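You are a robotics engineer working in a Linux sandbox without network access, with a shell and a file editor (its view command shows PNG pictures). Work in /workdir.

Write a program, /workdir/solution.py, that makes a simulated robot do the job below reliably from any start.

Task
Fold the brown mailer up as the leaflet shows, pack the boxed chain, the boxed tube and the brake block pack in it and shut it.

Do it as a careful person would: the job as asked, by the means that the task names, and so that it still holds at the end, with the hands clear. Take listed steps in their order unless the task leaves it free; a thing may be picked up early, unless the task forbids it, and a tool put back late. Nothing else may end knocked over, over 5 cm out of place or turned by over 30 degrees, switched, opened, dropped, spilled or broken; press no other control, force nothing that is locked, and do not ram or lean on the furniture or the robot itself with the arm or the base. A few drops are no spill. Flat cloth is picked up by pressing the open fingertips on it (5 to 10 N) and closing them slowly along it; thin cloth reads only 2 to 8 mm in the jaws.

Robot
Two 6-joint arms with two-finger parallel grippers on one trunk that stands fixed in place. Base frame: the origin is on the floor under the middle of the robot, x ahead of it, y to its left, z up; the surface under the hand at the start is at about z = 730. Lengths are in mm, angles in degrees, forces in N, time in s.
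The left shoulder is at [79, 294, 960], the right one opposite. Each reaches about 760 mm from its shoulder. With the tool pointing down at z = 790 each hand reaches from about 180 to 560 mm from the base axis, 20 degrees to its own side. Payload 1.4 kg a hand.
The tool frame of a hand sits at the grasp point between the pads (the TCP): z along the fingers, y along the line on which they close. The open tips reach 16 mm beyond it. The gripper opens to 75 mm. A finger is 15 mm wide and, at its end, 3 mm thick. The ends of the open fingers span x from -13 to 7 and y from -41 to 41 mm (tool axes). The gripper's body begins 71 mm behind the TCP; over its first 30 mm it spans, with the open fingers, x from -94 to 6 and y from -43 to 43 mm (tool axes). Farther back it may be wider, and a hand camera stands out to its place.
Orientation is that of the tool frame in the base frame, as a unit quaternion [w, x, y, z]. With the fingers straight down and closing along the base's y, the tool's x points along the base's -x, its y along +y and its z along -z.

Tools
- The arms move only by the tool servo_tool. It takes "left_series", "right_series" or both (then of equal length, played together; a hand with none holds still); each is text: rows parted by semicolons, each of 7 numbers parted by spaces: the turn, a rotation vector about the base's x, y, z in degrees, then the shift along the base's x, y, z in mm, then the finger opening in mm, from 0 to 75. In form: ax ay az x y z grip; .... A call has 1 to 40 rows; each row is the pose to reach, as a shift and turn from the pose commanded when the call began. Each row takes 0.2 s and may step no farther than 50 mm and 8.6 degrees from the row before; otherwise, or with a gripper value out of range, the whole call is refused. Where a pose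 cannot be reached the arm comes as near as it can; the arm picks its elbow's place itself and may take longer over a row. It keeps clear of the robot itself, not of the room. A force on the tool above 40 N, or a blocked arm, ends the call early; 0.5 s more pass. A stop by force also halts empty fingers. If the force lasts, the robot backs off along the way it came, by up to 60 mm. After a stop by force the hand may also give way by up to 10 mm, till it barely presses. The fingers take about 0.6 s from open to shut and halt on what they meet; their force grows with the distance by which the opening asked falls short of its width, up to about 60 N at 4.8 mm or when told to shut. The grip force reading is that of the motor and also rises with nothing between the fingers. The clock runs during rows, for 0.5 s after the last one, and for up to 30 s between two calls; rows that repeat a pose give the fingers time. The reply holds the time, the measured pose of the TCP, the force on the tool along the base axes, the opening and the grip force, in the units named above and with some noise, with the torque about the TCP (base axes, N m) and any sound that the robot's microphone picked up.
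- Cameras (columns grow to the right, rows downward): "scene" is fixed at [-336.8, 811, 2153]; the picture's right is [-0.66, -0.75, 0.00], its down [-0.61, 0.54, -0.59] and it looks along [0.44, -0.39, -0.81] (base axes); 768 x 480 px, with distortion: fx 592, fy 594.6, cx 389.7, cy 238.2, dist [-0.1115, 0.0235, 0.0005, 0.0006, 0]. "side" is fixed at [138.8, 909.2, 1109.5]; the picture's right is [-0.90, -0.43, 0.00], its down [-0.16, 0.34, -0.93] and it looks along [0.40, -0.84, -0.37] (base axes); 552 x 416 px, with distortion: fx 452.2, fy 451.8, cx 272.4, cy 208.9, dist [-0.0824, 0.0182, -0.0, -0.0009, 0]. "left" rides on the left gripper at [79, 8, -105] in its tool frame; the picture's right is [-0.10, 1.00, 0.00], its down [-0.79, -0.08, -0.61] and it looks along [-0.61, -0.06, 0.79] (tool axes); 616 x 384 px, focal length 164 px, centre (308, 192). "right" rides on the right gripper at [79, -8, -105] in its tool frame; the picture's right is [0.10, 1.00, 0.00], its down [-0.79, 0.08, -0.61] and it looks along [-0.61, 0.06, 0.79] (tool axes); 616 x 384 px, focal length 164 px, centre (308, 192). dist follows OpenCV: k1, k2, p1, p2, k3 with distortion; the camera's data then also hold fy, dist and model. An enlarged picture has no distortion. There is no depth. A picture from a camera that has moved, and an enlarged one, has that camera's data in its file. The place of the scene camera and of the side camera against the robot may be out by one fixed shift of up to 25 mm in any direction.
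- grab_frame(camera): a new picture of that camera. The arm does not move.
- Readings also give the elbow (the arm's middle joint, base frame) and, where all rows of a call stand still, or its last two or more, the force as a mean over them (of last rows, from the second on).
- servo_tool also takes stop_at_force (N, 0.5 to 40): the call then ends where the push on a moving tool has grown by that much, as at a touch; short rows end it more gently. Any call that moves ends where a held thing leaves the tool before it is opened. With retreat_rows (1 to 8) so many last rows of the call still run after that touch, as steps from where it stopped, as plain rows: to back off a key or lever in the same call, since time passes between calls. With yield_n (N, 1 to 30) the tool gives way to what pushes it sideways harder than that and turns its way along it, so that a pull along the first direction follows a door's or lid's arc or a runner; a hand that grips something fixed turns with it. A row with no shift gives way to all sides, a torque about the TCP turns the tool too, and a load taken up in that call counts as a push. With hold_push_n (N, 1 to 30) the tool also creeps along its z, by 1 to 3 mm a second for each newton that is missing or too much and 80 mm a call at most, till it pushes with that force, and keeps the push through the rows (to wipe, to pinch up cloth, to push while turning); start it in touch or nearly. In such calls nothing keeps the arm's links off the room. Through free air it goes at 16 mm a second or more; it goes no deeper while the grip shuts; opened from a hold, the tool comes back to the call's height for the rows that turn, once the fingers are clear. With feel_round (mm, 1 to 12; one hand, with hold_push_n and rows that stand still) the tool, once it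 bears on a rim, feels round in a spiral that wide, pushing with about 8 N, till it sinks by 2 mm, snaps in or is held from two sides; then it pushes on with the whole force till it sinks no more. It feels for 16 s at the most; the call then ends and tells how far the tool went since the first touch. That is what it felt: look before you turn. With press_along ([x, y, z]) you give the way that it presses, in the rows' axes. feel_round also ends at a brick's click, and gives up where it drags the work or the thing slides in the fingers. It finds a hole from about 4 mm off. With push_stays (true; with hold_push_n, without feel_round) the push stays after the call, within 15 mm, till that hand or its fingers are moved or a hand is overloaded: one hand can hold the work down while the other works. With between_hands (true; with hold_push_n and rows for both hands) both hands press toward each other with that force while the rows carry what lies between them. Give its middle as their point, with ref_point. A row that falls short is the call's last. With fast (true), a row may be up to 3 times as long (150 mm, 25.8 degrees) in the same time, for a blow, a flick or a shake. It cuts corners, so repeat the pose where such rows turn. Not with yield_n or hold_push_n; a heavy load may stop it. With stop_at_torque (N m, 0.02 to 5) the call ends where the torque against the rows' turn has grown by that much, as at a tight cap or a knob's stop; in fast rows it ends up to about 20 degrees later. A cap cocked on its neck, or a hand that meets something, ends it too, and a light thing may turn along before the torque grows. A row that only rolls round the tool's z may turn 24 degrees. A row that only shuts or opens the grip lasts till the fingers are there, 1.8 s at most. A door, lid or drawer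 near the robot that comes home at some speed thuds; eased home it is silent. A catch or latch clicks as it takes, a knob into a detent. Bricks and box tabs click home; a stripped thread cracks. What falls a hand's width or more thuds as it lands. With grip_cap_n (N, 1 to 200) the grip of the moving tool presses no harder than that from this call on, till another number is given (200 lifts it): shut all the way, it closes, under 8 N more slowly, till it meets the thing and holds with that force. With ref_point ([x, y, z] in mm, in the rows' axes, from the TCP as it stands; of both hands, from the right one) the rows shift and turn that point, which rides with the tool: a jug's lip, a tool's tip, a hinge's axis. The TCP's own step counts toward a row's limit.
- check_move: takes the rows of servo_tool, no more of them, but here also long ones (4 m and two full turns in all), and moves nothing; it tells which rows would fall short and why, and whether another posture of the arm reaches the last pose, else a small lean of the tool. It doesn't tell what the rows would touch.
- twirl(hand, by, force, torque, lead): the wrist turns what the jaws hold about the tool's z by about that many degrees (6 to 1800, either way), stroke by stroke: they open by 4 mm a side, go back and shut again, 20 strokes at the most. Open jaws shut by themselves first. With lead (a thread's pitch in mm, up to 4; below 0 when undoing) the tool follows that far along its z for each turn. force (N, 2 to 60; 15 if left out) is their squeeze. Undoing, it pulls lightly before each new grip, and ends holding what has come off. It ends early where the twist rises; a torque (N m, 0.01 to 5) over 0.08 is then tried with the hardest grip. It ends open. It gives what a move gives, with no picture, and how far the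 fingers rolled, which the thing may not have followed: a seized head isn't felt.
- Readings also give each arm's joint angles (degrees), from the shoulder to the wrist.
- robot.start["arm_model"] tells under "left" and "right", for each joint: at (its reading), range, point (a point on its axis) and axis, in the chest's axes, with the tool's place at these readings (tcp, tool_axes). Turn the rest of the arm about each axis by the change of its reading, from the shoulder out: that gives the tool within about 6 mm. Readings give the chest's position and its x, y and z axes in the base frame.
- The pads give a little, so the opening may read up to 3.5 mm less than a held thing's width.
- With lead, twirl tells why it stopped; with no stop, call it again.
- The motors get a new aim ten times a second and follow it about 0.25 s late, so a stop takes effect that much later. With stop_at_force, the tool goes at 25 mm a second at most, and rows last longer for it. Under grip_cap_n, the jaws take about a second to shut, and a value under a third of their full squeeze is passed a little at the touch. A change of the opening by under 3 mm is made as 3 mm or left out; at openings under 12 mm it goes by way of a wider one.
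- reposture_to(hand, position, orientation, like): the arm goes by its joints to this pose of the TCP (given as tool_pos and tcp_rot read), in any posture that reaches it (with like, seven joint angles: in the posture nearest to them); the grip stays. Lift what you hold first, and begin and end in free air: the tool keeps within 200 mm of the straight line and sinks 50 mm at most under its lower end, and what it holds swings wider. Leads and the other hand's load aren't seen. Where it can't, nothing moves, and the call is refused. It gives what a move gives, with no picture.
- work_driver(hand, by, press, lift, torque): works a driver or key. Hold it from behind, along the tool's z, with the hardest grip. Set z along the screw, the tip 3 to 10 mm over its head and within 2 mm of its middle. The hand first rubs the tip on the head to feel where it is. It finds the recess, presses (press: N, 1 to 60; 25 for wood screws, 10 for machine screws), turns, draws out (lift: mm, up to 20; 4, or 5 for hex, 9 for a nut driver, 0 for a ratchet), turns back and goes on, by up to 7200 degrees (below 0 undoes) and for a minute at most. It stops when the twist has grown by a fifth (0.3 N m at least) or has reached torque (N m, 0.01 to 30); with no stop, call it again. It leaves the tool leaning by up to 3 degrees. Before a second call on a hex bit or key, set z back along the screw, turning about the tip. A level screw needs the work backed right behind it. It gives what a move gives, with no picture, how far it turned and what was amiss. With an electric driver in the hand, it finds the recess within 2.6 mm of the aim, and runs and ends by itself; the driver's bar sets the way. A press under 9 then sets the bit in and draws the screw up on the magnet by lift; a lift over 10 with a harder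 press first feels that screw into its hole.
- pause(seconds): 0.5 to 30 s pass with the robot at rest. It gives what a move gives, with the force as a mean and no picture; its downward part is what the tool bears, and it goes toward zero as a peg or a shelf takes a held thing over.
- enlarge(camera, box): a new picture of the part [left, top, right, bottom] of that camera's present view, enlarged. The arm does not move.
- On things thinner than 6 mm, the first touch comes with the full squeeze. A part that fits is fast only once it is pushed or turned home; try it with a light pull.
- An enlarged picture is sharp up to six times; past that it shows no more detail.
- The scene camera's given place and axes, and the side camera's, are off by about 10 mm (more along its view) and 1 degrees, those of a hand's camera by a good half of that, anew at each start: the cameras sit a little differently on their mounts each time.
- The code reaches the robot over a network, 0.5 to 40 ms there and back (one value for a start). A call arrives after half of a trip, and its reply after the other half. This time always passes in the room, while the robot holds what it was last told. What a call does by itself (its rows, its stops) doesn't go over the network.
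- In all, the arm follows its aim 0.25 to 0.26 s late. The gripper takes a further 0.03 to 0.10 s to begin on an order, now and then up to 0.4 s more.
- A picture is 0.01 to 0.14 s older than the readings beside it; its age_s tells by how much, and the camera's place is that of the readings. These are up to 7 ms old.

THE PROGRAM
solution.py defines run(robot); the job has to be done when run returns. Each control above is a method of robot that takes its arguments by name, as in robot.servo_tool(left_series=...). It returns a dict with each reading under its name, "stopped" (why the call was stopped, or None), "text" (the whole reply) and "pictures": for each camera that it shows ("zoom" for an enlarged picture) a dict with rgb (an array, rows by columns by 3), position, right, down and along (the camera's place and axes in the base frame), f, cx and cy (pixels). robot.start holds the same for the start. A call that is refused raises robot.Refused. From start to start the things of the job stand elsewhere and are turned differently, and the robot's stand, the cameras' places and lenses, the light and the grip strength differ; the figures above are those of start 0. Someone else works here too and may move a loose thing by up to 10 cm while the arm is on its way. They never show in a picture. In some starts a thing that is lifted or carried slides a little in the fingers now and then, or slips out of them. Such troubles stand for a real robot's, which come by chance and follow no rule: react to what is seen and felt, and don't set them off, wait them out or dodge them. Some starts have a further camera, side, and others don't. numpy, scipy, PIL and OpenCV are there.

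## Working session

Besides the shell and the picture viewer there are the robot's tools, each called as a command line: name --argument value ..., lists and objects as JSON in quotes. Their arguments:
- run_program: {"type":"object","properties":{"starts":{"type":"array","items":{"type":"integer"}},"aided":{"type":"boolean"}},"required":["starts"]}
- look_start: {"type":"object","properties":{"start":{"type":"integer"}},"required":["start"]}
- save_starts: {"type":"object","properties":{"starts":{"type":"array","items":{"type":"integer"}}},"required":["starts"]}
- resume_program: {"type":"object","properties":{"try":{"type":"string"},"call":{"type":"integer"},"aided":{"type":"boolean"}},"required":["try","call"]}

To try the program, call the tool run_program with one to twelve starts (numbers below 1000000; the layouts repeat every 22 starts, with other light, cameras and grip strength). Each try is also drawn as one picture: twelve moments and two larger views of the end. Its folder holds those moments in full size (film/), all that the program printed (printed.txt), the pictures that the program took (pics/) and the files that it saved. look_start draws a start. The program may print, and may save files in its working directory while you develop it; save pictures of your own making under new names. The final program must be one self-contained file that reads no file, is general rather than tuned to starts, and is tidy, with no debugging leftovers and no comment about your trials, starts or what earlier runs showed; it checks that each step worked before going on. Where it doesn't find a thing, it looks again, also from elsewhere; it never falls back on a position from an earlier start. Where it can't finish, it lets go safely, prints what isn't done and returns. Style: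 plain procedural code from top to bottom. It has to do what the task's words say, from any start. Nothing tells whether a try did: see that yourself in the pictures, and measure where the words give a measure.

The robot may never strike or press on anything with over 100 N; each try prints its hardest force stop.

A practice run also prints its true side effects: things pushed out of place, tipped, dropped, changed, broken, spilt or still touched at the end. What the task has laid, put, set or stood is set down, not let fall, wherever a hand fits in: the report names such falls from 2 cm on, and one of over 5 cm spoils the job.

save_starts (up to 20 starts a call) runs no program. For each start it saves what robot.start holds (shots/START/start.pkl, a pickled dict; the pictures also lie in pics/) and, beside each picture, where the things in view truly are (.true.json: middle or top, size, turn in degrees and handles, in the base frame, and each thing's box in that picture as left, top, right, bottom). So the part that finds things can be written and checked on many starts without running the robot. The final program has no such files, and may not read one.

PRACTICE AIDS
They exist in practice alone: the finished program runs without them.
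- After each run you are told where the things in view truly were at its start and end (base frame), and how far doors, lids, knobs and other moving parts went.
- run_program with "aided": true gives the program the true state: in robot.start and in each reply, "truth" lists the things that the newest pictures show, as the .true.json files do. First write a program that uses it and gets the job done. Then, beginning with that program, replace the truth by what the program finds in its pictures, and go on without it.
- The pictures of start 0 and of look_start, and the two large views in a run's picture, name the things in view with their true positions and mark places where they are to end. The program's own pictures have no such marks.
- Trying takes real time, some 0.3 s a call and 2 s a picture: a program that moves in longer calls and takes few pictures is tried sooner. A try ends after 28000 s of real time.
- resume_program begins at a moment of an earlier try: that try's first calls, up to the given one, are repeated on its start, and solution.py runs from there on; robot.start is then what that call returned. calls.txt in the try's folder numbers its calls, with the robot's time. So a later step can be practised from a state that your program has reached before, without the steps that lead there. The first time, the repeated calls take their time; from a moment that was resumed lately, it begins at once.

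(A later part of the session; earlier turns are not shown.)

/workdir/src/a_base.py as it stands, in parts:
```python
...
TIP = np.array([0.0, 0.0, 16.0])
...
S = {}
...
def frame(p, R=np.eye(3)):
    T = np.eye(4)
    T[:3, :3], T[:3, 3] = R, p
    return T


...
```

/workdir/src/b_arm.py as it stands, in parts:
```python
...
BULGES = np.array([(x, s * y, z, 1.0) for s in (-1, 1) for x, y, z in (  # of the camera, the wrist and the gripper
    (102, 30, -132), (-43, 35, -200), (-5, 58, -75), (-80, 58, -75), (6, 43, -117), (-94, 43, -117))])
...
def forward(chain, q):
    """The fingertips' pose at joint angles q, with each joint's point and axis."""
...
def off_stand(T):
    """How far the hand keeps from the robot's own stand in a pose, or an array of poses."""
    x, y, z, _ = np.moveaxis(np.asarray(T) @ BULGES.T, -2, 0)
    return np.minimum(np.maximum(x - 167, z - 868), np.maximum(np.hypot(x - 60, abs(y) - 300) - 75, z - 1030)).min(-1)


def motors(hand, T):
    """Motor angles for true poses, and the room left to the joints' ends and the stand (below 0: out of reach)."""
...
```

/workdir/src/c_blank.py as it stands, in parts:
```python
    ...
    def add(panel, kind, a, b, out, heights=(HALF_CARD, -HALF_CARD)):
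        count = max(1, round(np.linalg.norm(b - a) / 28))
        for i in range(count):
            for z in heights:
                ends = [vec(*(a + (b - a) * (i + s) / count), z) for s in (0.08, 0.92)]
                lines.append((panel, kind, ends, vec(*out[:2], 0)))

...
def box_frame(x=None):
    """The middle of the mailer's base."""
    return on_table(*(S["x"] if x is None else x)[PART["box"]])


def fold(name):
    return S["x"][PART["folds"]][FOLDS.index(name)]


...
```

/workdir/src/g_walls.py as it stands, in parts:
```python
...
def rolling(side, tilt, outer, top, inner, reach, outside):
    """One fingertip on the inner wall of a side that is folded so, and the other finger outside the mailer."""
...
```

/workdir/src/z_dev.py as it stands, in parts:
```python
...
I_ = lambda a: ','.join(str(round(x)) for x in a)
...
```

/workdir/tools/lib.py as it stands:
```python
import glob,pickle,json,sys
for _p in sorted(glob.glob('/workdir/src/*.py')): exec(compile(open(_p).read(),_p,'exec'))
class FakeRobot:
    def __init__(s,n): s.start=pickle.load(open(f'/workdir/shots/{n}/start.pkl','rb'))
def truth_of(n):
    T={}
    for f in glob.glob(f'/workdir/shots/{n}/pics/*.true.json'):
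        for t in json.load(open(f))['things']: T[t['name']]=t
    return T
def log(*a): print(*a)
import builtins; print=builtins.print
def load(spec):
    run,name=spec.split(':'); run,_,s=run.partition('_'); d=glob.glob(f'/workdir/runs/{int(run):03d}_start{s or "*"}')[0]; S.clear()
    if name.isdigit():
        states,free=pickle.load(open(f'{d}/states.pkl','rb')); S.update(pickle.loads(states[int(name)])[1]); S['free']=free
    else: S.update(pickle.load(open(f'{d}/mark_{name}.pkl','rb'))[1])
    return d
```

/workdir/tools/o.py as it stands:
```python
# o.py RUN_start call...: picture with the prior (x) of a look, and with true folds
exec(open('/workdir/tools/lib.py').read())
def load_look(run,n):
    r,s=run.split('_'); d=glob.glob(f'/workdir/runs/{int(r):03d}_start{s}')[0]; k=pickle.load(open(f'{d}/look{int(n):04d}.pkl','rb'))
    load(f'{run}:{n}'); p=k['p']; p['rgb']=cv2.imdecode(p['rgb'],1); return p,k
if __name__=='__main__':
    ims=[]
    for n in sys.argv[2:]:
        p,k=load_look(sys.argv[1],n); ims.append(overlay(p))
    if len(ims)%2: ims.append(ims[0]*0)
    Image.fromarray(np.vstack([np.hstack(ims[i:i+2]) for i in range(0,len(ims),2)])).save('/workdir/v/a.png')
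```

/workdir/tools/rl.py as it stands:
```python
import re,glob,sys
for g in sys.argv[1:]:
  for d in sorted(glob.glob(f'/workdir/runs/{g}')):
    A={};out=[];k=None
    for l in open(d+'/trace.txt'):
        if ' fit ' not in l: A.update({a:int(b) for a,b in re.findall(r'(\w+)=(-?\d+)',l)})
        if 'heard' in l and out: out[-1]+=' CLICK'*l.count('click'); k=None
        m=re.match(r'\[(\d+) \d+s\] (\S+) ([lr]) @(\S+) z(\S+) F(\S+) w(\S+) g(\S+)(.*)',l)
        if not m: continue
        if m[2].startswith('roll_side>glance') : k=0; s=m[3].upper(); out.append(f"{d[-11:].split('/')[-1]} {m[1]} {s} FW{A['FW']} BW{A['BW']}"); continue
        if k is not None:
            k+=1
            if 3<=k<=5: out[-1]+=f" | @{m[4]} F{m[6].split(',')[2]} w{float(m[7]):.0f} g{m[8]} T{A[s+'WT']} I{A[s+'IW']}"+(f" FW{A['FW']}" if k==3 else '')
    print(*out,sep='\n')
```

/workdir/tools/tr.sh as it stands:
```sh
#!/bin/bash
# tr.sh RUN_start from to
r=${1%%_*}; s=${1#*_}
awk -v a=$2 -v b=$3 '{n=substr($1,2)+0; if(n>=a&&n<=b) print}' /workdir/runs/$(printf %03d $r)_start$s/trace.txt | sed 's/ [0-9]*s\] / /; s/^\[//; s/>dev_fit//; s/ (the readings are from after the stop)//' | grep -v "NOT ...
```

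```bash
cd /workdir && W=150 tools/tr.sh 90_31 505 538 | grep -v "place \|wait\|release\|travel"; echo; W=150 tools/tr.sh 90_30 46 112 | grep -v "place \|wait\|release\|travel\|back_off"
```

```text
507 fit look l ok 65/84:0.27 err-3,6,2 RLW=92 !RLW92/84
507 fit look l ok 78/99:0.29 err-3,6,2 RLW=84
511 crease_lid>turn_tuck l @0,52,207 z0,12 F-3,10,1 w19.7 g0 LID=2 TF=-0
512 turn_tuck>shut_on_card l @0,51,207 z0,12 F-2,6,2 w2.2 g53 TF=9
513 crease_lid>turn_tuck l @0,29,188 z0,71 F1,-1,5 w2.2 g52 M452,138,-127 BW=89 LID=1 TF=70
514 crease_lid>turn_tuck l @1,27,182 z0,85 F0,-1,2 w2.2 g52 TF=84
516 crease_lid>turn_tuck l @1,34,198 z0,47 F2,-6,0 w2.2 g54 M451,140,-127 BW=90 TF=46
521 fit look l ok 74/93:0.29 err-2,4,2 LID=2 TF=44
521 fit look l ok 91/114:0.31 err-2,4,2
525 squeeze_tuck>go_through l @27,49,151 z1,5 F2,-12,2 w32.7 g0 BW=89 LID=-1 TF=136
527 squeeze_tuck>go_through l @23,53,207 z0,9 F2,-5,-2 w56.4 g0 LID=-0 TF=82
529 fit look l ok 69/89:0.28 err-2,3,1 LID=0 TF=82
529 fit look l ok 90/113:0.30 err-2,3,1 TF=80
529 MARK crease_lid real 1920 M451,140,-126 FW=90 LFE=90 LIW=98 LLW=91 LWT=81 LID=-0 RFE=90 RIW=98 RLW=84 RWT=82 TF=82
531 bend_lid>go_through l @16,-66,90 z0,20 F-1,-1,4 w75.1 g0 M450,140,-127 LID=63 RLW=88 TF=81
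533 bend_lid>go_through l @15,-27,136 z0,21 F-1,0,2 w75.1 g0 BW=91 LID=36
534 shut_lid>bend_lid l @14,-21,213 z0,21 F0,-1,-1 w75.1 g0 LID=35
536 fit look l ok 38/56:0.16 33/51:0.12 err-3,5,1 LID=36
536 fit look l ok 55/101:0.06 53/102:0.04 err-3,5,1 LID=93 !LID93/35
536 MARK shut_lid real 1953 M450,140,-127 FW=90 LFE=90 LIW=98 LLW=91 LWT=81 LID=35 RFE=90 RIW=98 RLW=88 RWT=82 TF=81
538 END M450,140,-127 FW=90 LBE=90 LFE=90 LIW=98 LLW=91 LOW=90 LWT=81 LID=35 RFE=90 RLW=88 TF=81
538 MARK after real 1959 M450,140,-127 FW=90 LBE=90 LFE=90 LIW=98 LLW=91 LOW=90 LWT=81 LID=35 RFE=90 RLW=88 TF=81
538 real time 1959

47 fit look l ok 105/130:0.32 err0,5,1
51 crease_front>push_out l @12,31,3 z3,8 F-5,-7,14 w40.0 g0 M322,130,-69
52 crease_front>push_out l @14,32,41 z4,8 F1,0,-3 w40.0 g0 M323,130,-69
54 fit look l ok 107/138:0.29 err0,5,1
58 crease_front>push_out l @10,28,3 z3,7 F-4,-8,15 w40.0 g0 M345,128,-69
59 crease_front>push_out l @12,30,40 z3,8 F1,-1,-3 w40.0 g0
61 fit look l ok 103/132:0.30 err0,5,1
65 crease_front>push_out l @12,31,2 z3,8 F-4,-7,14 w40.0 g0 M371,125,-68
66 crease_front>push_out l @16,32,41 z4,8 F2,2,-3 w40.0 g0
68 fit look l ok 103/132:0.26 err-1,6,1
72 raise_flap>pinch l @-46,-87,2 z0,3 F3,1,18 w74.6 g0
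73 pinch>press l @-47,-92,0 z0,1 F1,8,27 w74.2 g0
74 raise_flap>pinch l @-47,-93,0 z0,1 F0,3,28 w70.6 g9 M369,125,-68
75 pinch>press l @-45,-88,7 z0,-9 F-1,-4,27 w70.0 g12 FW=12
76 pinch>press l @-45,-85,13 z0,-20 F-1,-4,27 w68.9 g6 FW=25
77 pinch>press l @-45,-79,19 z0,-32 F-3,-6,27 w67.1 g7 FW=40
79 raise_flap>pinch l @-47,-87,48 z0,-11 F3,2,-1 w75.0 g0 FW=19
81 fit look l ok 57/77:0.24 err-1,3,1 FW=19
81 fit look l ok 87/114:0.27 err-1,3,1
85 raise_flap>pinch l @-46,-90,2 z0,2 F2,1,15 w74.8 g0
86 pinch>press l @-46,-93,0 z0,1 F-1,0,28 w74.6 g0
87 raise_flap>pinch l @-45,-91,0 z0,1 F-2,-1,28 w62.3 g13 M367,123,-68
88 pinch>press l @-45,-88,6 z0,-9 F-1,-4,27 w61.4 g8 FW=32
89 pinch>press l @-46,-85,12 z0,-21 F-2,-5,26 w58.3 g8 FW=44
90 pinch>press l @-46,-82,16 z0,-33 F-2,-7,24 w53.6 g22 M369,124,-68 FW=56
92 raise_flap>pinch l @-45,-87,47 z0,-11 F4,3,-2 w75.0 g0 FW=30
94 fit look l ok 52/72:0.21 err-2,4,1 FW=30
94 fit look l ok 89/115:0.29 err-2,5,1
98 bend>grab l @46,-90,20 z0,26 F-4,-1,3 w0.0 g45 M393,138,-67,t2 FW=16
99 bend>grab l @46,-83,26 z0,26 F3,-1,-3 w0.0 g44 M397,140,-67 FW=21
100 bend>grab l @46,-77,32 z0,26 F1,-1,-4 w0.0 g44 M398,140,-67 FW=23
101 bend>grab l @46,-76,35 z0,26 F1,0,-4 w0.0 g45
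102 grab>shut_on_card l @45,-76,35 z0,26 F1,0,-3 w0.0 g45
102 PRINT front wall: the fingers missed the card
107 fit look l ok 17/76:-0.24 49/68:0.21 err-2,6,1 !FW30/23
107 fit look l ok 77/105:0.25 err-2,6,1 FW=23
111 raise_flap>pinch l @-46,-88,2 z0,3 F4,1,17 w74.8 g0
112 pinch>press l @-46,-93,-1 z0,1 F1,6,26 w74.2 g0
```

```bash
cd /workdir && cat src/d_see.py; W=150 tools/tr.sh 90_30 95 97
```

```text
# ---------------------------------------------------------------- seeing with the hands' cameras
WIDE = [98, 0, 518, 262]
APEX = vec(6.0, 2.0, 0.0)


def told_camera(picture):
    R = np.column_stack([picture["right"], picture["down"], picture["along"]])
    return frame(picture["position"], Rotation.from_matrix(R).as_matrix())


def photo(hand, box=WIDE):
    picture = dict(S["robot"].enlarge(camera=hand, box=box)["pictures"]["zoom"])
    q = S[hand]["joints"]
    picture.update(hand=hand, joints=q, width=S[hand]["width"],
                   mount=inv(forward(S[hand]["chain"], q)[0]) @ told_camera(picture))
    return picture


def mount(picture, x):
    error = x[PART[picture["hand"]]]
    return frame(error[6:9]) @ picture["mount"] @ frame(0, from_rotvec(error[9:12]))


def camera(picture, x=None):
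    x = S["x"] if x is None else x
    slack = x[PART["play"]]
    return real(picture["hand"], picture["joints"], x) @ frame(slack[:3], from_rotvec(slack[3:])) @ mount(picture, x)


def project(picture, C, points):
    local = apply(inv(C), points)
    ray = local[..., :2] / np.maximum(local[..., 2:], 1.0)
    k = picture.get("dist", [0, 0])
    r2 = np.minimum((ray ** 2).sum(-1, keepdims=True), 1.5)
    focal = vec(picture["f"], picture.get("fy", picture["f"]))
    return ray * (1 + k[0] * r2 + k[1] * r2 ** 2) * focal + [picture["cx"] - 0.5, picture["cy"] - 0.5]


def sample(image, pixels):
    grid = pixels.astype(np.float32).reshape(-1, pixels.shape[-2], 2)
    values = cv2.remap(image, grid[..., 0], grid[..., 1], cv2.INTER_LINEAR, borderValue=[np.nan] * 4)
    return values.reshape(pixels.shape[:-1] + image.shape[2:])


def root(doubt):
    """Columns that span the doubt, each one standard deviation long."""
    size, ways = np.linalg.eigh(doubt)
    return ways[:, size > 1e-6] * np.sqrt(size[size > 1e-6])


def see_fingertips(hand):
    """Learn how the camera sits on its mount from where the open fingers' ends show."""
    picture = photo(hand, [231, 125, 385, 221])
    red, _, blue = cv2.split(cv2.GaussianBlur(picture["rgb"].astype(np.float32), (0, 0), 0.8))
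    grey = cv2.blur(red - blue, (3, 3)) < 0.62 * np.median((red - blue)[:200])
    dark = (grey & (red < (np.percentile(red[-60:], 10) + np.median(red[:200])) / 2)).astype(np.uint8)
    labels = cv2.connectedComponents(cv2.morphologyEx(dark, cv2.MORPH_OPEN, np.ones((7, 7))))[1]
    tips = np.array([(APEX + [0, picture["width"] / 2, 0]) * [1, s, 1] for s in (-1, 1)])
    expected = project(picture, mount(picture, S["x"]), tips)
    across = unit(expected[1] - expected[0])
    seen = []
    for corner in (labels[-50:, :110], labels[-50:, -110:]):
        if not corner.any():
            return False
        pixels = np.argwhere(labels == np.bincount(corner[corner > 0]).argmax())[:, ::-1]
        height = pixels @ [across[1], -across[0]]
        end = pixels[height > height.max() - 5].mean(0)
        seen.append(end + 2.5 * vec(across[1], -across[0]))
    L = root(S["doubt"])
    fit = least_squares(lambda z: np.r_[(project(picture, mount(picture, S["x"] + L @ z), tips) - seen).ravel(), z],
                        np.zeros(L.shape[1]))
    if fit.cost > 12:
        return False
    S.update(x=S["x"] + L @ fit.x, doubt=L @ np.linalg.inv(fit.jac.T @ fit.jac) @ L.T)
    return True


def brown_parts(picture):
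    """Where a picture shows card or wood."""
    r, g, b = np.moveaxis(cv2.blur(np.log(picture["rgb"].astype(np.float32) + 4), (3, 3)), 2, 0)
    brown = (r - b > 0.2) & (r - b < 1.15) & (r - g > 0.02) & (r - g < 0.55)
    if brown.any():
        brown &= (g > np.median(g[brown]) - 0.95) & (g - b > 0.55 * np.percentile((g - b)[brown], 75))
    return brown | (r > 5.53) & (g - b > 0.08) & (g - b < 0.5)


def finger_shadow(picture, x):
    """Where the hand's own fingers stand in its picture."""
    covered = np.zeros(picture["rgb"].shape[:2], np.uint8)
    for s in (-1, 1):
        corners = [(px, s * (picture["width"] / 2 + py), pz) for pz, back, thick in ((2, -8, 5), (-45, -47, 17))
                   for px in (7, back) for py in (-1.5, thick)]
        pixels = project(picture, mount(picture, x), np.array(corners))
        cv2.fillConvexPoly(covered, cv2.convexHull(pixels.round().astype(np.int32)), 1)
    return covered > 0


def card_image(picture):
    """Brightness and redness, as logarithms; blank where a wide patch is neither card nor wood."""
    logs = np.log(picture["rgb"].astype(np.float32) + 4)
    foreign = cv2.morphologyEx((~brown_parts(picture)).astype(np.uint8), cv2.MORPH_OPEN, np.ones((9, 9)))
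    image = np.dstack([logs[..., 1], 3 * cv2.blur(logs[..., 0] - logs[..., 1], (3, 3))])
    image[(cv2.erode(foreign, np.ones((11, 11))) > 0) | finger_shadow(picture, S["x"])] = np.nan
    return image


def line_points(x, flat):
    F = np.array(list(panel_frames(x).values()))[LINE_PANEL]
    return np.einsum("nij,n...j->n...i", F[:, :3, :3], flat) + F[:, None, :3, 3]


def line_middles(picture, x):
    return project(picture, camera(picture, x), line_points(x, LINE_ENDS).mean(1))


def card_sides(x, eye):
    """For the lines on the mailer's outline, as the eye sees it, the side on which the card lies; 0 for the rest."""
    ends, frames = line_points(x, LINE_ENDS) - eye, panel_frames(x)
    aside = np.cross(ends[:, 1], ends[:, 0])
    aside *= 6 / np.linalg.norm(aside, axis=1, keepdims=True)
    return sum(s * hidden(eye + 9 * (ends.mean(1) + s * aside), eye, frames) for s in (1, -1))


def line_peaks(picture, image, x, reach, wanted):
    """For each line in view, the likeliest places across it (pixels from where x has it) and how clear they are."""
    C, middle = camera(picture, x), LINE_ENDS.mean(1, keepdims=True)
    points = line_points(x, np.concatenate([LINE_ENDS, middle, middle + LINE_OUT[:, None]], 1))
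    pixels = project(picture, C, points)
    along = pixels[:, 1] - pixels[:, 0]
    length = np.linalg.norm(along, axis=1)
    normal = along[:, ::-1] * [1, -1] / np.maximum(length, 1e-6)[:, None]
    depth = apply(inv(C), points[:, 2])[:, 2]
    bent = np.abs(np.r_[0, x[PART["folds"]]])[LINE_PANEL] > 25
    band = (LINE_KIND == SLOT) | (LINE_KIND == CREASE) & ~bent
    scale = np.where(band, np.abs(((pixels[:, 3] - pixels[:, 2]) * normal).sum(1)), picture["f"] / np.maximum(depth, 1))
    covered = hidden(points[:, :2].reshape(-1, 3), C[:3, 3], panel_frames(x)).reshape(-1, 2).any(1)
    sight = C[:3, 3] - points[:, 2]
    face = ((points[:, 3] - points[:, 2]) * sight).sum(1) / np.linalg.norm(sight, axis=1)
    unclear = band & (np.abs(middle[:, 0, 0]) > 150) | (LINE_KIND == FLUTES) & ((face * scale < 0.9) | (length < 18))
    use = np.flatnonzero(wanted & ~covered & ~unclear & (depth > 40) & (scale > 0.3) & (length > 2)
                         & ~np.isnan(sample(image, pixels[:, :3])).any((1, 2)))
    if not len(use):
        return None
    band, scale = band[use], scale[use]
    step = np.where(band, 0.6 * scale, 0.6)
    offsets = step[:, None] * np.arange(-reach - 10, reach + 11)
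    grid = (pixels[use, 0, None, None] + np.linspace(0, 1, 16)[:, None, None] * along[use, None, None]
            + offsets[:, None, :, None] * normal[use, None, None])
    strips = sample(image, grid)
    profile = strips.mean(1)
    stripes = gaussian_filter1d(np.median(np.abs(strips[:, 2:] - strips[:, :-2])[..., 0], 1), 2, 1, truncate=2.5)
    ridge = gaussian_filter1d(profile[..., 0] - np.nanmean(profile[..., 0], 1, keepdims=True), 3.5, 1, order=2, truncate=3.5)
    edge = np.linalg.norm(gaussian_filter1d(profile, 1.3, 1, order=1, truncate=3), axis=-1)
    side = card_sides(x, C[:3, 3])[use, None]
    lighter, redder = side * np.moveaxis(gaussian_filter1d(profile, 6, 1, order=1, truncate=2), -1, 0)
    edge *= np.where((side == 0) | (lighter > 0.015), 1, np.nan_to_num(redder / 0.002, nan=1).clip(0.01, 1))
    kind = LINE_KIND[use, None]
    response = np.nan_to_num(np.select([kind == FLUTES, kind == SLOT, band[:, None]],
                                       [stripes / 0.1, ridge / 0.0048, ridge / 0.0012], edge / 0.012))
    before, here, after = response[:, :-2], response[:, 1:-1], response[:, 2:]
    peaks = np.where((here > before) & (here >= after) & (here > 0) & (before * after != 0), here, 0)
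    places = offsets[:, 1:-1] + step[:, None] * 0.5 * (before - after) / np.minimum(before - 2 * here + after, -1e-6)
    best = np.argsort(-peaks, 1)[:, :6]
    clear = np.take_along_axis(peaks, best, 1) ** 3
    noise = np.hypot(0.4, scale * np.where((LINE_KIND[use] == CREASE) & ~band, 1.3, 0.45))
    return use, normal[use], np.take_along_axis(places, best, 1).clip(-999, 999), clear / (1 + clear), noise


def best_match(A, z0, places, clear, noise, tries, blur):
    """The parameters that put the most lines on peaks; lines move by A per unit of the parameters."""
    z = z0 + np.random.default_rng(0).normal(size=(tries, len(z0))) * np.linspace(0, 1.3, tries)[:, None]
    sway = np.linalg.norm(A, axis=1)
    for share in [*np.geomspace(blur, 0.02, 12), 0, 0, 0]:
        spread = np.hypot(noise, share * sway)
        miss = places - ((z - z0) @ A.T)[..., None]
        like = clear * np.exp(-0.5 * (miss / spread[:, None]) ** 2)
        total = like.sum(-1) + 1e-12
        weight = total / (total + 0.1) / spread ** 2
        goal = (like * places).sum(-1) / total + A @ z0
        normal = A.T * weight[:, None] @ A + np.eye(len(z0))
        z = np.linalg.solve(normal, ((weight * goal) @ A)[..., None])[..., 0]
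    best = np.argmax(np.log(total + 0.1).sum(1) - 0.5 * (z ** 2).sum(1))
    return z[best], normal[best], total[best] / (total[best] + 0.1)


def line_sway(picture, x, L):
    """How far each line's middle moves in the picture for each column of L."""
    now = line_middles(picture, x)
    return np.stack([(line_middles(picture, x + 0.01 * column) - now) / 0.01 for column in L.T], -1)


def fit_lines(picture, image, x, doubt, wanted):
    """The estimates and their doubt, brought into line with a picture, and how well each line in view matched."""
    L = root(doubt)
    z = np.zeros(L.shape[1])
    for reach, tries, blur in ((55, 120, 0.4), (20, 1, 0.1), (8, 1, 0.03)):
        found = line_peaks(picture, image, x + L @ z, reach, wanted)
        if found is None:
            return x, doubt, np.zeros(1)
        use, normal, places, clear, noise = found
        A = np.einsum("nik,ni->nk", line_sway(picture, x + L @ z, L)[use], normal)
        z, sure, matched = best_match(A, z, places, clear, noise, tries, blur)
    return x + L @ z, L @ np.linalg.inv(sure) @ L.T, matched


def outline_scores(picture, image, x, wanted, shifts, yaw, gap):
    """For each shift of the mailer, how plainly each piece of its outline parts the redder card from the wood."""
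    C = camera(picture, x)
    rims = (line_points(x, LINE_ENDS + LINE_OUT[:, None]) - line_points(x, LINE_ENDS))[:, 0, 2] * (LINE_KIND == EDGE) > 0.7
    sides = card_sides(x, C[:3, 3]) * (LINE_ENDS[:, 0, 2] > 1) * (wanted & ~rims)
    ends = apply(box_frame(x) @ frame(0, turn(UP, yaw)) @ inv(box_frame(x)), line_points(x, LINE_ENDS)[sides != 0])
    pixels = project(picture, C, ends + np.reshape(shifts, (-1, 1, 1, 3)))
    scale = gap * sides[sides != 0] / np.linalg.norm(ends[:, 1] - ends[:, 0], axis=1)
    inward = (pixels[:, :, 1] - pixels[:, :, 0])[..., ::-1] * [1, -1] * scale[:, None]
    smooth = cv2.blur(np.nan_to_num(image, nan=1e4), (5, 5))
    smooth[smooth > 9] = np.nan
    lighter, redder = np.moveaxis(sample(smooth, pixels.mean(2) + inward) - sample(smooth, pixels.mean(2) - inward), -1, 0)
    return np.where((lighter > 0.12) & (redder < 0.04), np.nan, np.tanh(redder / 0.05))  # wood in shade is as red as card


def search_mailer(picture, image, wanted, reach, swing):
    """Estimates and doubt that put the mailer's outline where the picture best shows it, within these bounds."""
    steps = np.arange(-reach, reach + 1, 12.0)
    shifts = np.array([(a, b, 0) for a in steps for b in steps if np.hypot(a, b) < reach + 8])
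    yaws = np.arange(-swing, swing + 1, 5.0)
    scores = np.array([np.nansum(outline_scores(picture, image, S["x"], wanted, shifts, yaw, 13) - 0.3, 1) for yaw in yaws])
    i, j = np.unravel_index(scores.argmax(), scores.shape)
    found, doubt = S["x"].copy(), S["doubt"].copy()
    found[PART["box"]] += [*shifts[j, :2], yaws[i]]
    ahead = apply(inv(camera(picture)), line_points(found, LINE_ENDS).mean(1))
    use = ahead[:, 2] > 0.5 * np.linalg.norm(ahead, axis=1)
    x = S["x"]
    if S[picture["hand"]]["seen"] or not S[other(picture["hand"])]["seen"]:
        x = found
        doubt[PART["box"], PART["box"]] += np.diag([60.0, 60.0, 15.0]) ** 2
    L = root(doubt)
    goal = line_middles(picture, found)
    fit = least_squares(lambda z: np.r_[(line_middles(picture, x + L @ z) - goal)[use].ravel() / 70, z],
                        np.zeros(L.shape[1]), max_nfev=4)
    return x + L @ fit.x, L @ np.linalg.inv(fit.jac.T @ fit.jac) @ L.T


def merit(picture, image, x, wanted, matched):
    """Above 0 where enough lines match, and the outline runs between card and wood."""
    outline = outline_scores(picture, image, x, wanted, np.zeros(3), 0, 7)
    return min(matched.sum() / (len(matched) + 6) - 0.45, (np.nansum(outline) + 2) / (np.isfinite(outline).sum() + 3) - 0.5)


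def fit_mailer(picture, wanted=True, reach=108, swing=30):
    """Bring the estimates into line with a picture, searching wider if need be; tells whether they fit."""
    expect("play", 0, [0.8, 0.8, 0.6, 0.25, 0.25, 0.2])
    image, fits = card_image(picture), []
    for wide in (False, True):
        start = search_mailer(picture, image, wanted, reach, swing) if wide else (S["x"], S["doubt"])
        x, doubt, matched = fit_lines(picture, image, *start, wanted)
        fits.append((merit(picture, image, x, wanted, matched) - 0.05 * wide, x, doubt))
        if fits[0][0] > 0.17 and S[picture["hand"]]["seen"]:
            break
    best, x, doubt = max(fits, key=lambda fit: fit[0])
    if best > 0:
        S.update(x=x, doubt=doubt)
        S[picture["hand"]]["seen"] = True
    return best > 0


def lines_of(names):
    """Which lines lie on these panels or on those that hang on them."""
    family = set(names)
    for name, (parent, *_) in PANELS.items():
        if parent in family:
            family.add(name)
    return np.array([name in family for name in PANELS])[LINE_PANEL]


def scan_fold(picture, name, low, high):
    """Try a fold at every angle between these, and expect it at the one that the picture bears out best."""
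    image, x, wanted = card_image(picture), S["x"].copy(), lines_of([name])

    def score(angle):
        x[PART["folds"].start + FOLDS.index(name)] = angle
        found = line_peaks(picture, image, x, 8, wanted)
        if found is None:
            return 0
        use, _, places, clear, noise = found
        matched = (clear * np.exp(-0.5 * (places / (noise[:, None] + 1)) ** 2)).max(1)
        return np.where(LINE_KIND[use] == FLUTES, 2 * matched - 1, matched - 0.3).sum()

    expect(name, max(np.arange(low, high + 1, 2.0), key=lambda angle: score(angle) - 0.01 * abs(angle - fold(name))), 3)
95 grab>travel l @43,-118,55 z-1,25 F0,-1,3 w26.6 g0
96 grab>place l @47,-91,22 z0,26 F2,-1,2 w26.6 g0 M381,131,-68,t7 FW=17
97 grab>place l @47,-91,19 z0,26 F-5,-1,4 w26.6 g0 M382,131,-68,t9
```

```bash
cd /workdir && cat tools/o2.py; python3 tools/o2.py 90_31:536
```

```text
# o2.py RUN_start:call ... overlay with true folds
__name__='x'
exec(open('/workdir/tools/o.py').read())
ims=[]
for a in sys.argv[1:]:
    p,k=load_look(*a.split(':')); T=k['truth']
    for x in FOLDS:
        if x in T: expect(x,T[x]['now'],1)
    ims.append(overlay(p))
if len(ims)%2: ims.append(ims[0]*0)
Image.fromarray(np.vstack([np.hstack(ims[i:i+2]) for i in range(0,len(ims),2)])).save('/workdir/v/a.png')
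```

View /workdir/v/a.png

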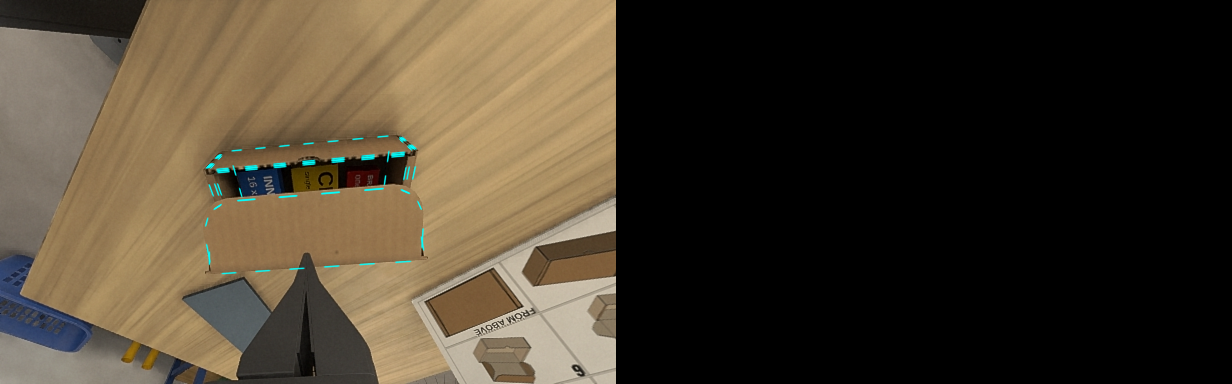

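```bash
cd /workdir && cat tools/o.py | head -40; cat > tools/st.py <<'EOF'
__name__='x'
exec(open('/workdir/tools/o.py').read())
import glob
def parts(T):
    x, y, z, _ = np.asarray(T) @ BULGES.T
    a=np.maximum(x - 167, z - 868); b=np.maximum(np.hypot(x - 60, abs(y) - 300) - 75, z - 1030)
    i=a.argmin(); j=b.argmin()
    return f"plate {a[i]:.0f} #{i%6} ({x[i]:.0f},{y[i]:.0f},{z[i]:.0f}) col {b[j]:.0f} #{j%6} ({x[j]:.0f},{y[j]:.0f},{z[j]:.0f})"
good=[]
for d in sorted(glob.glob('/workdir/runs/0[4-9]*')):
    try: C=pickle.load(open(d+'/calls.pkl','rb'))
    except Exception: continue
    for i,c in enumerate(C):
        try: n,kw,r=c
        except Exception: continue
        if n!='servo_tool': continue
        for h in HANDS:
            if h+'_series' not in kw: continue
            w,x,y,z=r[h+'_tcp_rot']; T=frame(r[h+'_tool_pos'],Rotation.from_quat([x,y,z,w]).as_matrix())@frame(TIP)
            why=[r[k] for k in r if 'out of reach' in k and h in k]
            if why and 'body' in why[0]: sys.stdout.write(f"{d[-12:]} {i} {h[0]} rows{kw[h+'_series'].count(';')+1} {why[0][:7]} {why[0][-34:]} {parts(T)} j{I_(r[h+'_joint angles'])}\n")
            elif not why and off_stand(T)<6: good.append((float(off_stand(T)),d[-12:],i,parts(T)))
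good.sort(); seen=set()
for g in good:
    if g[1] in seen: continue
    seen.add(g[1]); sys.stdout.write(f"ok {g[1:]}\n")
EOF
python3 tools/st.py | cut -c1-200 | tail -50
```

```text
# o.py RUN_start call...: picture with the prior (x) of a look, and with true folds
exec(open('/workdir/tools/lib.py').read())
def load_look(run,n):
    r,s=run.split('_'); d=glob.glob(f'/workdir/runs/{int(r):03d}_start{s}')[0]; k=pickle.load(open(f'{d}/look{int(n):04d}.pkl','rb'))
    load(f'{run}:{n}'); p=k['p']; p['rgb']=cv2.imdecode(p['rgb'],1); return p,k
if __name__=='__main__':
    ims=[]
    for n in sys.argv[2:]:
        p,k=load_look(sys.argv[1],n); ims.append(overlay(p))
    if len(ims)%2: ims.append(ims[0]*0)
    Image.fromarray(np.vstack([np.hstack(ims[i:i+2]) for i in range(0,len(ims),2)])).save('/workdir/v/a.png')
s/083_start0 224 l rows7 row 2 ( ; short by 2.0 mm and 3.0 degrees) plate 0 #0 (167,160,828) col 101 #0 (167,160,828) j39,1,0,150,7,135,58
s/083_start3 355 l rows7 row 1 (  short by 11.0 mm and 8.0 degrees) plate -1 #0 (166,155,805) col 94 #1 (177,178,963) j44,1,0,155,2,144,67
s/083_start8 119 l rows10 row 9 ( ; short by 8.0 mm and 1.0 degrees) plate 4 #2 (171,1,861) col 129 #0 (170,128,940) j68,25,0,112,40,115,5
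s/083_start8 291 l rows7 row 1 ( ; short by 4.0 mm and 2.0 degrees) plate 2 #0 (169,153,814) col 102 #1 (192,182,970) j41,1,0,153,2,138,63
/085_start18 252 l rows6 row 1 (  short by 13.0 mm and 6.0 degrees) plate -0 #0 (167,193,820) col 76 #0 (167,193,820) j30,-2,0,156,1,133,55
s/085_start2 288 l rows7 row 1 (  short by 14.0 mm and 9.0 degrees) plate -2 #0 (165,190,804) col 78 #0 (165,190,804) j37,1,0,158,-5,141,54
/086_start18 273 l rows6 row 1 ( ; short by 6.0 mm and 3.0 degrees) plate 2 #0 (169,189,818) col 81 #0 (169,189,818) j31,-2,0,156,2,134,56
s/086_start2 233 l rows7 row 1 (  short by 11.0 mm and 6.0 degrees) plate 0 #0 (167,190,793) col 79 #0 (167,190,793) j37,5,0,158,-8,142,55
s/086_start3 106 l rows14 row 13  ; short by 4.0 mm and 1.0 degrees) plate 7 #3 (174,-3,851) col 118 #0 (212,180,895) j65,13,0,137,6,110,-41
/090_start27 129 l rows16 row 16   short by 11.0 mm and 2.0 degrees) plate 4 #3 (171,102,863) col 89 #0 (223,278,923) j48,2,0,144,24,97,-54
/090_start27 140 l rows15 row 12  ; short by 4.0 mm and 1.0 degrees) plate 6 #2 (173,162,869) col 76 #0 (208,271,917) j53,-7,0,150,18,96,-51
/090_start27 151 l rows15 row 12  ; short by 3.0 mm and 1.0 degrees) plate 6 #2 (173,163,870) col 75 #0 (207,271,921) j53,-7,0,150,18,98,-51
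ok ('s/083_start8', 127, 'plate -18 #0 (149,113,840) col 132 #0 (149,113,840)')
ok ('s/085_start3', 117, 'plate -11 #5 (156,-4,854) col 107 #0 (203,187,868)')
ok ('s/080_start8', 92, 'plate -9 #0 (158,120,858) col 130 #0 (158,120,858)')
ok ('s/080_start3', 87, 'plate -7 #5 (160,-5,852) col 108 #0 (204,186,864)')
ok ('/090_start27', 154, 'plate -1 #3 (166,111,852) col 90 #0 (224,281,920)')
ok ('s/052_start0', 23, 'plate -0 #0 (161,278,868) col 29 #0 (161,278,868)')
ok ('s/086_start0', 165, 'plate 1 #0 (155,181,869) col 77 #0 (155,181,869)')
ok ('s/062_start0', 10, 'plate 3 #0 (155,277,871) col 23 #0 (155,277,871)')
ok ('s/083_start0', 60, 'plate 3 #0 (170,199,867) col 74 #0 (170,199,867)')
ok ('s/085_start8', 107, 'plate 3 #0 (147,103,871) col 140 #0 (147,103,871)')
ok ('s/049_start0', 28, 'plate 3 #0 (170,-13,871) col 178 #2 (235,117,906)')
ok ('s/083_start3', 353, 'plate 5 #0 (172,151,800) col 96 #1 (177,175,958)')
ok ('/080_start18', 36, 'plate 5 #2 (172,168,870) col 51 #1 (142,205,994)')
ok ('/085_start18', 36, 'plate 5 #2 (172,170,871) col 50 #1 (143,206,995)')
ok ('/083_start18', 36, 'plate 6 #2 (173,168,870) col 51 #1 (144,206,994)')
```

```bash
cd /workdir && cat tools/lib.py; cat > /tmp/q.py <<'EOF'
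__name__='x'
exec(open('/workdir/tools/o.py').read())
def parts(T):
    x, y, z, _ = np.asarray(T) @ BULGES.T
    a=np.maximum(x - 167, z - 868); b=np.maximum(np.hypot(x - 60, abs(y) - 300) - 75, z - 1030)
    i=a.argmin(); j=b.argmin()
    return f"plate {a[i]:.0f} #{i%6} ({x[i]:.0f},{y[i]:.0f},{z[i]:.0f}) col {b[j]:.0f} #{j%6} ({x[j]:.0f},{y[j]:.0f},{z[j]:.0f})"
for s in ('90_39:285','90_40:294','90_41:288','90_1:305'):
    load(s)
    flat = [fold(L + part) for part in (" outer wall", " wall top", " inner wall")] + [40, 125]
    T=frame(-12 * box_frame()[:3, 0]) @ rolling(L,22,*flat)[0]; q,room=motors(L,T)
    sys.stdout.write(f"{s} {S['x'][30:33]} {S['work place']} edge {S['edge']} q{q} room {room:.0f}\n  {parts(T)}\n  {parts(forward(S[L]['chain'],q)[0])}\n")
EOF
python3 /tmp/q.py; cat tools/gap.py | head -30
```

```text
import glob,pickle,json,sys
for _p in sorted(glob.glob('/workdir/src/*.py')): exec(compile(open(_p).read(),_p,'exec'))
class FakeRobot:
    def __init__(s,n): s.start=pickle.load(open(f'/workdir/shots/{n}/start.pkl','rb'))
def truth_of(n):
    T={}
    for f in glob.glob(f'/workdir/shots/{n}/pics/*.true.json'):
        for t in json.load(open(f))['things']: T[t['name']]=t
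    return T
def log(*a): print(*a)
import builtins; print=builtins.print
def load(spec):
    run,name=spec.split(':'); run,_,s=run.partition('_'); d=glob.glob(f'/workdir/runs/{int(run):03d}_start{s or "*"}')[0]; S.clear()
    if name.isdigit():
        states,free=pickle.load(open(f'{d}/states.pkl','rb')); S.update(pickle.loads(states[int(name)])[1]); S['free']=free
    else: S.update(pickle.load(open(f'{d}/mark_{name}.pkl','rb'))[1])
    return d
90_39:285 [381.8 169.5 -58.7] [375.9 168.4 -56. ] edge 270.0 q[-14.9  -0.5 151.9  16.1  93.6  16.2] room -13
  plate 17 #0 (152,260,885) col -13 #0 (121,312,885)
  plate 15 #0 (130,310,883) col -5 #0 (130,310,883)
90_40:294 [376.4 181.7 -57.3] [367.7 173.8 -55. ] edge 175.0 q[-20.2  -2.6 153.1  17.3  93.   13.6] room -19
  plate 20 #0 (146,266,888) col -19 #0 (113,316,888)
  plate 19 #0 (119,319,887) col -13 #0 (119,319,887)
90_41:288 [374.4 178.4 -53. ] [367.7 173.8 -55. ] edge 170.0 q[-15.2  -8.  157.9  15.5  93.7  20.7] room -34
  plate 10 #2 (177,386,852) col -34 #0 (101,293,886)
  plate 13 #0 (111,293,881) col -23 #0 (111,293,881)
90_1:305 [410.3 153.5 -62.4] [400.  151.2 -59. ] edge 315.0 q[-11.1   8.1 143.5  18.1  93.6  17.2] room 16
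  plate 16 #0 (159,313,884) col 25 #0 (159,313,884)
  plate 17 #0 (163,309,885) col 28 #0 (163,309,885)
exec(open('/workdir/tools/lib.py').read()); exec(open('/workdir/tools/model.py').read())
d=sorted(glob.glob('/workdir/runs/*'))[-1]; st=pickle.load(open(d+'/states.pkl','rb')); S.update(pickle.loads(st[max(st)])[1])
print(check({h:(pose(h),S[h]['width']) for h in HANDS},box_frame()))
```

```bash
cd /workdir && python3 tools/rl.py '08[6-9]_*' | cut -c1-200
```

```text
086_start3 389 R FW90 BW89 | @77,-19,40 F5 w46 g0 T100 I25 FW90 | @91,-18,20 F21 w15 g22 T72 I99 CLICK CLICK
086_start3 404 L FW88 BW88 | @-78,-19,35 F6 w44 g3 T100 I30 FW88 | @-95,-20,7 F1 w13 g0 T70 I108 | @94,0,9 F4 w9 g40 T70 I108 CLICK CLICK


088_start1 273 R FW87 BW90 | @77,-19,38 F5 w46 g0 T100 I25 FW87 | @93,-17,19 F20 w15 g20 T72 I100 | @94,-17,18 F18 w9 g40 T73 I107 CLICK CLICK
088_start1 293 L FW87 BW88 | @-76,-20,35 F4 w46 g1 T99 I30 FW87 | @-94,-18,8 F0 w12 g3 T70 I108 | @96,-3,9 F4 w9 g36 T70 I108 CLICK CLICK
088_start11 272 R FW90 BW90 | @78,-18,40 F5 w46 g1 T99 I26 FW90 | @92,-17,19 F21 w14 g23 T71 I102 | @95,-17,19 F20 w9 g37 T77 I104 CLICK CLICK
088_start11 292 L FW91 BW90 | @-77,-21,36 F6 w46 g0 T99 I27 FW91 | @-94,-21,7 F-1 w13 g0 T70 I109 | @97,-4,8 F4 w9 g40 T69 I109 CLICK CLICK

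088_start2 246 R FW84 BW86 | @77,-18,39 F4 w46 g0 T92 I33 FW84 | @91,-17,17 F17 w14 g12 T70 I103 | @93,-17,17 F16 w9 g20 T71 I110 CLICK CLICK
088_start2 266 L FW87 BW86 | @-77,-21,35 F5 w46 g0 T98 I32 FW87 | @-94,-18,8 F3 w11 g4 T70 I108 | @97,-4,8 F5 w9 g35 T70 I108 CLICK CLICK
089_start1 299 R FW77 BW88 | @77,-17,39 F4 w46 g2 T56 I70 FW78 | @94,-15,18 F16 w14 g13 T56 I116 | @95,-15,17 F16 w9 g22 T58 I122
089_start22 272 R FW91 BW89 | @77,-19,40 F7 w46 g0 T100 I23 FW91 | @91,-18,19 F22 w15 g33 T73 I98 | @94,-18,19 F17 w9 g19 T76 I104 CLICK CLICK
089_start22 292 L FW90 BW88 | @-77,-18,34 F6 w46 g0 T99 I30 FW90 CLICK CLICK
089_start26 246 R FW89 BW88 | @77,-19,39 F5 w46 g0 T99 I25 FW90 | @90,-18,18 F22 w15 g30 T73 I98 | @94,-17,17 F20 w9 g37 T74 I106 CLICK CLICK
089_start26 266 L FW90 BW88 | @-76,-22,35 F5 w47 g0 T99 I28 FW90 | @-94,-22,8 F-1 w12 g0 T70 I109 | @96,-8,5 F4 w9 g38 T69 I109 CLICK CLICK
089_start27 259 R FW88 BW90 | @77,-18,40 F6 w47 g0 T99 I26 FW88 | @94,-19,10 F1 w9 g31 T72 I108 | @-93,10,5 F4 w3 g10 T79 I101 CLICK CLICK
089_start27 280 L FW88 BW89 | @-76,-23,34 F4 w46 g0 T100 I29 FW88 | @-96,-24,5 F4 w14 g1 T80 I100 CLICK CLICK
089_start29 259 R FW91 BW89 | @77,-18,39 F4 w46 g0 T99 I27 FW91 | @94,-16,16 F7 w9 g36 T74 I107 | @93,-16,15 F14 w9 g40 T75 I105 CLICK CLICK
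089_start29 279 L FW91 BW89 | @-76,-19,36 F5 w46 g0 T99 I29 FW91 | @-94,-18,9 F3 w12 g6 T69 I108 | @95,-2,10 F4 w9 g41 T69 I108 CLICK CLICK
089_start30 280 R FW88 BW91 | @77,-17,40 F6 w47 g2 T68 I59 FW88 | @95,-19,9 F3 w11 g1 T65 I113 | @95,-20,9 F5 w9 g28 T66 I114
089_start34 301 R FW76 BW89 | @76,-17,40 F6 w46 g0 T52 I76 FW77 | @93,-15,20 F21 w14 g17 T54 I118 | @95,-15,19 F18 w9 g18 T57 I122
089_start36 269 R FW91 BW90 | @77,-19,39 F6 w47 g0 T99 I24 FW91 | @93,-17,19 F21 w15 g23 T73 I98 | @95,-17,19 F19 w9 g23 T75 I105 CLICK CLICK
089_start36 289 L FW91 BW88 | @-75,-21,35 F6 w47 g1 T100 I28 FW91 | @-92,-20,17 F20 w16 g26 T74 I97 | @93,-3,8 F4 w9 g36 T70 I103
```

```bash
cd /workdir && cat tools/ed.py; cat tools/d1.py; cat tools/build.py; cat tools/final.py
```

```text
import re
def sub(f,a,b,n=1):
    p='/workdir/src/'+f+'.py'; s=open(p).read(); assert s.count(a)>=1,(f,a); assert n!=1 or s.count(a)==1,('many',a); open(p,'w').write(s.replace(a,b))
def put(f,txt,after=None):
    """replace (or add) top-level functions"""
    p='/workdir/src/'+f+'.py'; s=open(p).read().rstrip('\n')+'\n\n\n'
    for body in re.split(r'\n\n\n(?=def )',txt.strip('\n')):
        name=re.match(r'def (\w+)',body)[1]; m=re.search(rf'^def {name}\(.*?\n\n\n',s,re.S|re.M)
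        if m: s=s[:m.start()]+body+'\n\n\n'+s[m.end():]
        elif after: m=re.search(rf'^def {after}\(.*?\n\n\n',s,re.S|re.M); s=s[:m.end()]+body+'\n\n\n'+s[m.end():]
        else: s+=body+'\n\n\n'
        after=name
    open(p,'w').write(s.rstrip('\n')+'\n')
def drop(f,*names):
    p='/workdir/src/'+f+'.py'; s=open(p).read().rstrip('\n')+'\n\n\n'
    for name in names:
        s,n=re.subn(rf'^def {name}\(.*?\n\n\n','',s,count=1,flags=re.S|re.M); assert n,name
    open(p,'w').write(s.rstrip('\n')+'\n')
exec(open('/workdir/tools/drylib.py').read())
GAPS='-g' in sys.argv
play0=play
def play(h,P,**o):
    play0(h,P,**o)
    if h==R and P[-1][1]==0 and ('pick' in where() or 'put' in where()): S[h]['width']=S[DEV['name']][1][1]
def patches(p,n): return [0]
def fit_carton(p,patch,T,size,spread): return 0,0,T
em0=expect_moved
def expect_moved(*a): em0(*a); S['x'][30:33]+=rng.normal(size=3)*[6,6,2]
pick0=pick
def pick(n): DEV['name']=n; return pick0(n)
for n in [int(a) for a in sys.argv[1:] if a.isdigit()] or range(20):
    begin(FakeRobot(n)); TT=truth_of(n); m=TT['brown mailer']; S['edge']=EDGE_X[n]; DEV['rows']=0
    rng=np.random.default_rng(n)
    for k in (0,15): S['x'][k:k+6]=rng.normal(size=6)*[1,.5,.7,2,1,2]
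    def fit_mailer(*a):
        if len(a)>2 and a[2]>200: expect('box',[*m['centre'][:2],m['yaw']],1)
        return True
    def spot_carton(p,k):
        if k not in S: S[k]=frame(9*UP)@on_table(*TT[k]['centre'][:2],TT[k]['yaw']),CARTONS[k]
        return True
    try:
        for f in 'survey crease_front crease_sides to_work_place stand_walls join_walls pack crease_lid shut_lid'.split(): globals()[f]()
    except RuntimeError as e: print(f,e)
    print(n,round(DEV['rows']*.2),tight(1))
import sys,glob,base64,zlib,pickle
parts=sorted(glob.glob('/workdir/src/*.py'))+[a for a in sys.argv[1:] if a.endswith('.py')]
txt='\n\n'.join(open(p).read() for p in parts)
res=None
for a in sys.argv[1:]:
    if '=' in a: txt+='\n'+a+'\n'
    elif ':' in a:
        run,name=a.split(':'); run,_,st=run.partition('_'); d=glob.glob(f'/workdir/runs/{int(run):03d}_start{st or "*"}')[0]
        if name.isdigit():
            states,free=pickle.load(open(f'{d}/states.pkl','rb')); n,s=pickle.loads(states[int(name)]); s['free']=free; b=pickle.dumps((n,s))
        else: b=open(f'{d}/mark_{name}.pkl','rb').read()
        res=name
        txt+='\nRESUME=%r\n'%base64.b64encode(zlib.compress(b))
        print('resume',d.split('/')[-1],pickle.loads(b)[0])
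    elif not a.endswith('.py'): txt+='\nSTAGES=%r\n'%a
txt+='\nRESUME_AT=%r\n'%res
open('/workdir/solution.py','w').write(txt)
compile(txt,'solution.py','exec')
import glob
txt='\n\n'.join(open(p).read() for p in sorted(glob.glob('/workdir/src/[a-j]_*.py')))
compile(txt,'solution.py','exec'); open('/workdir/solution.py','w').write(txt); print(txt.count('\n'),'lines')
```

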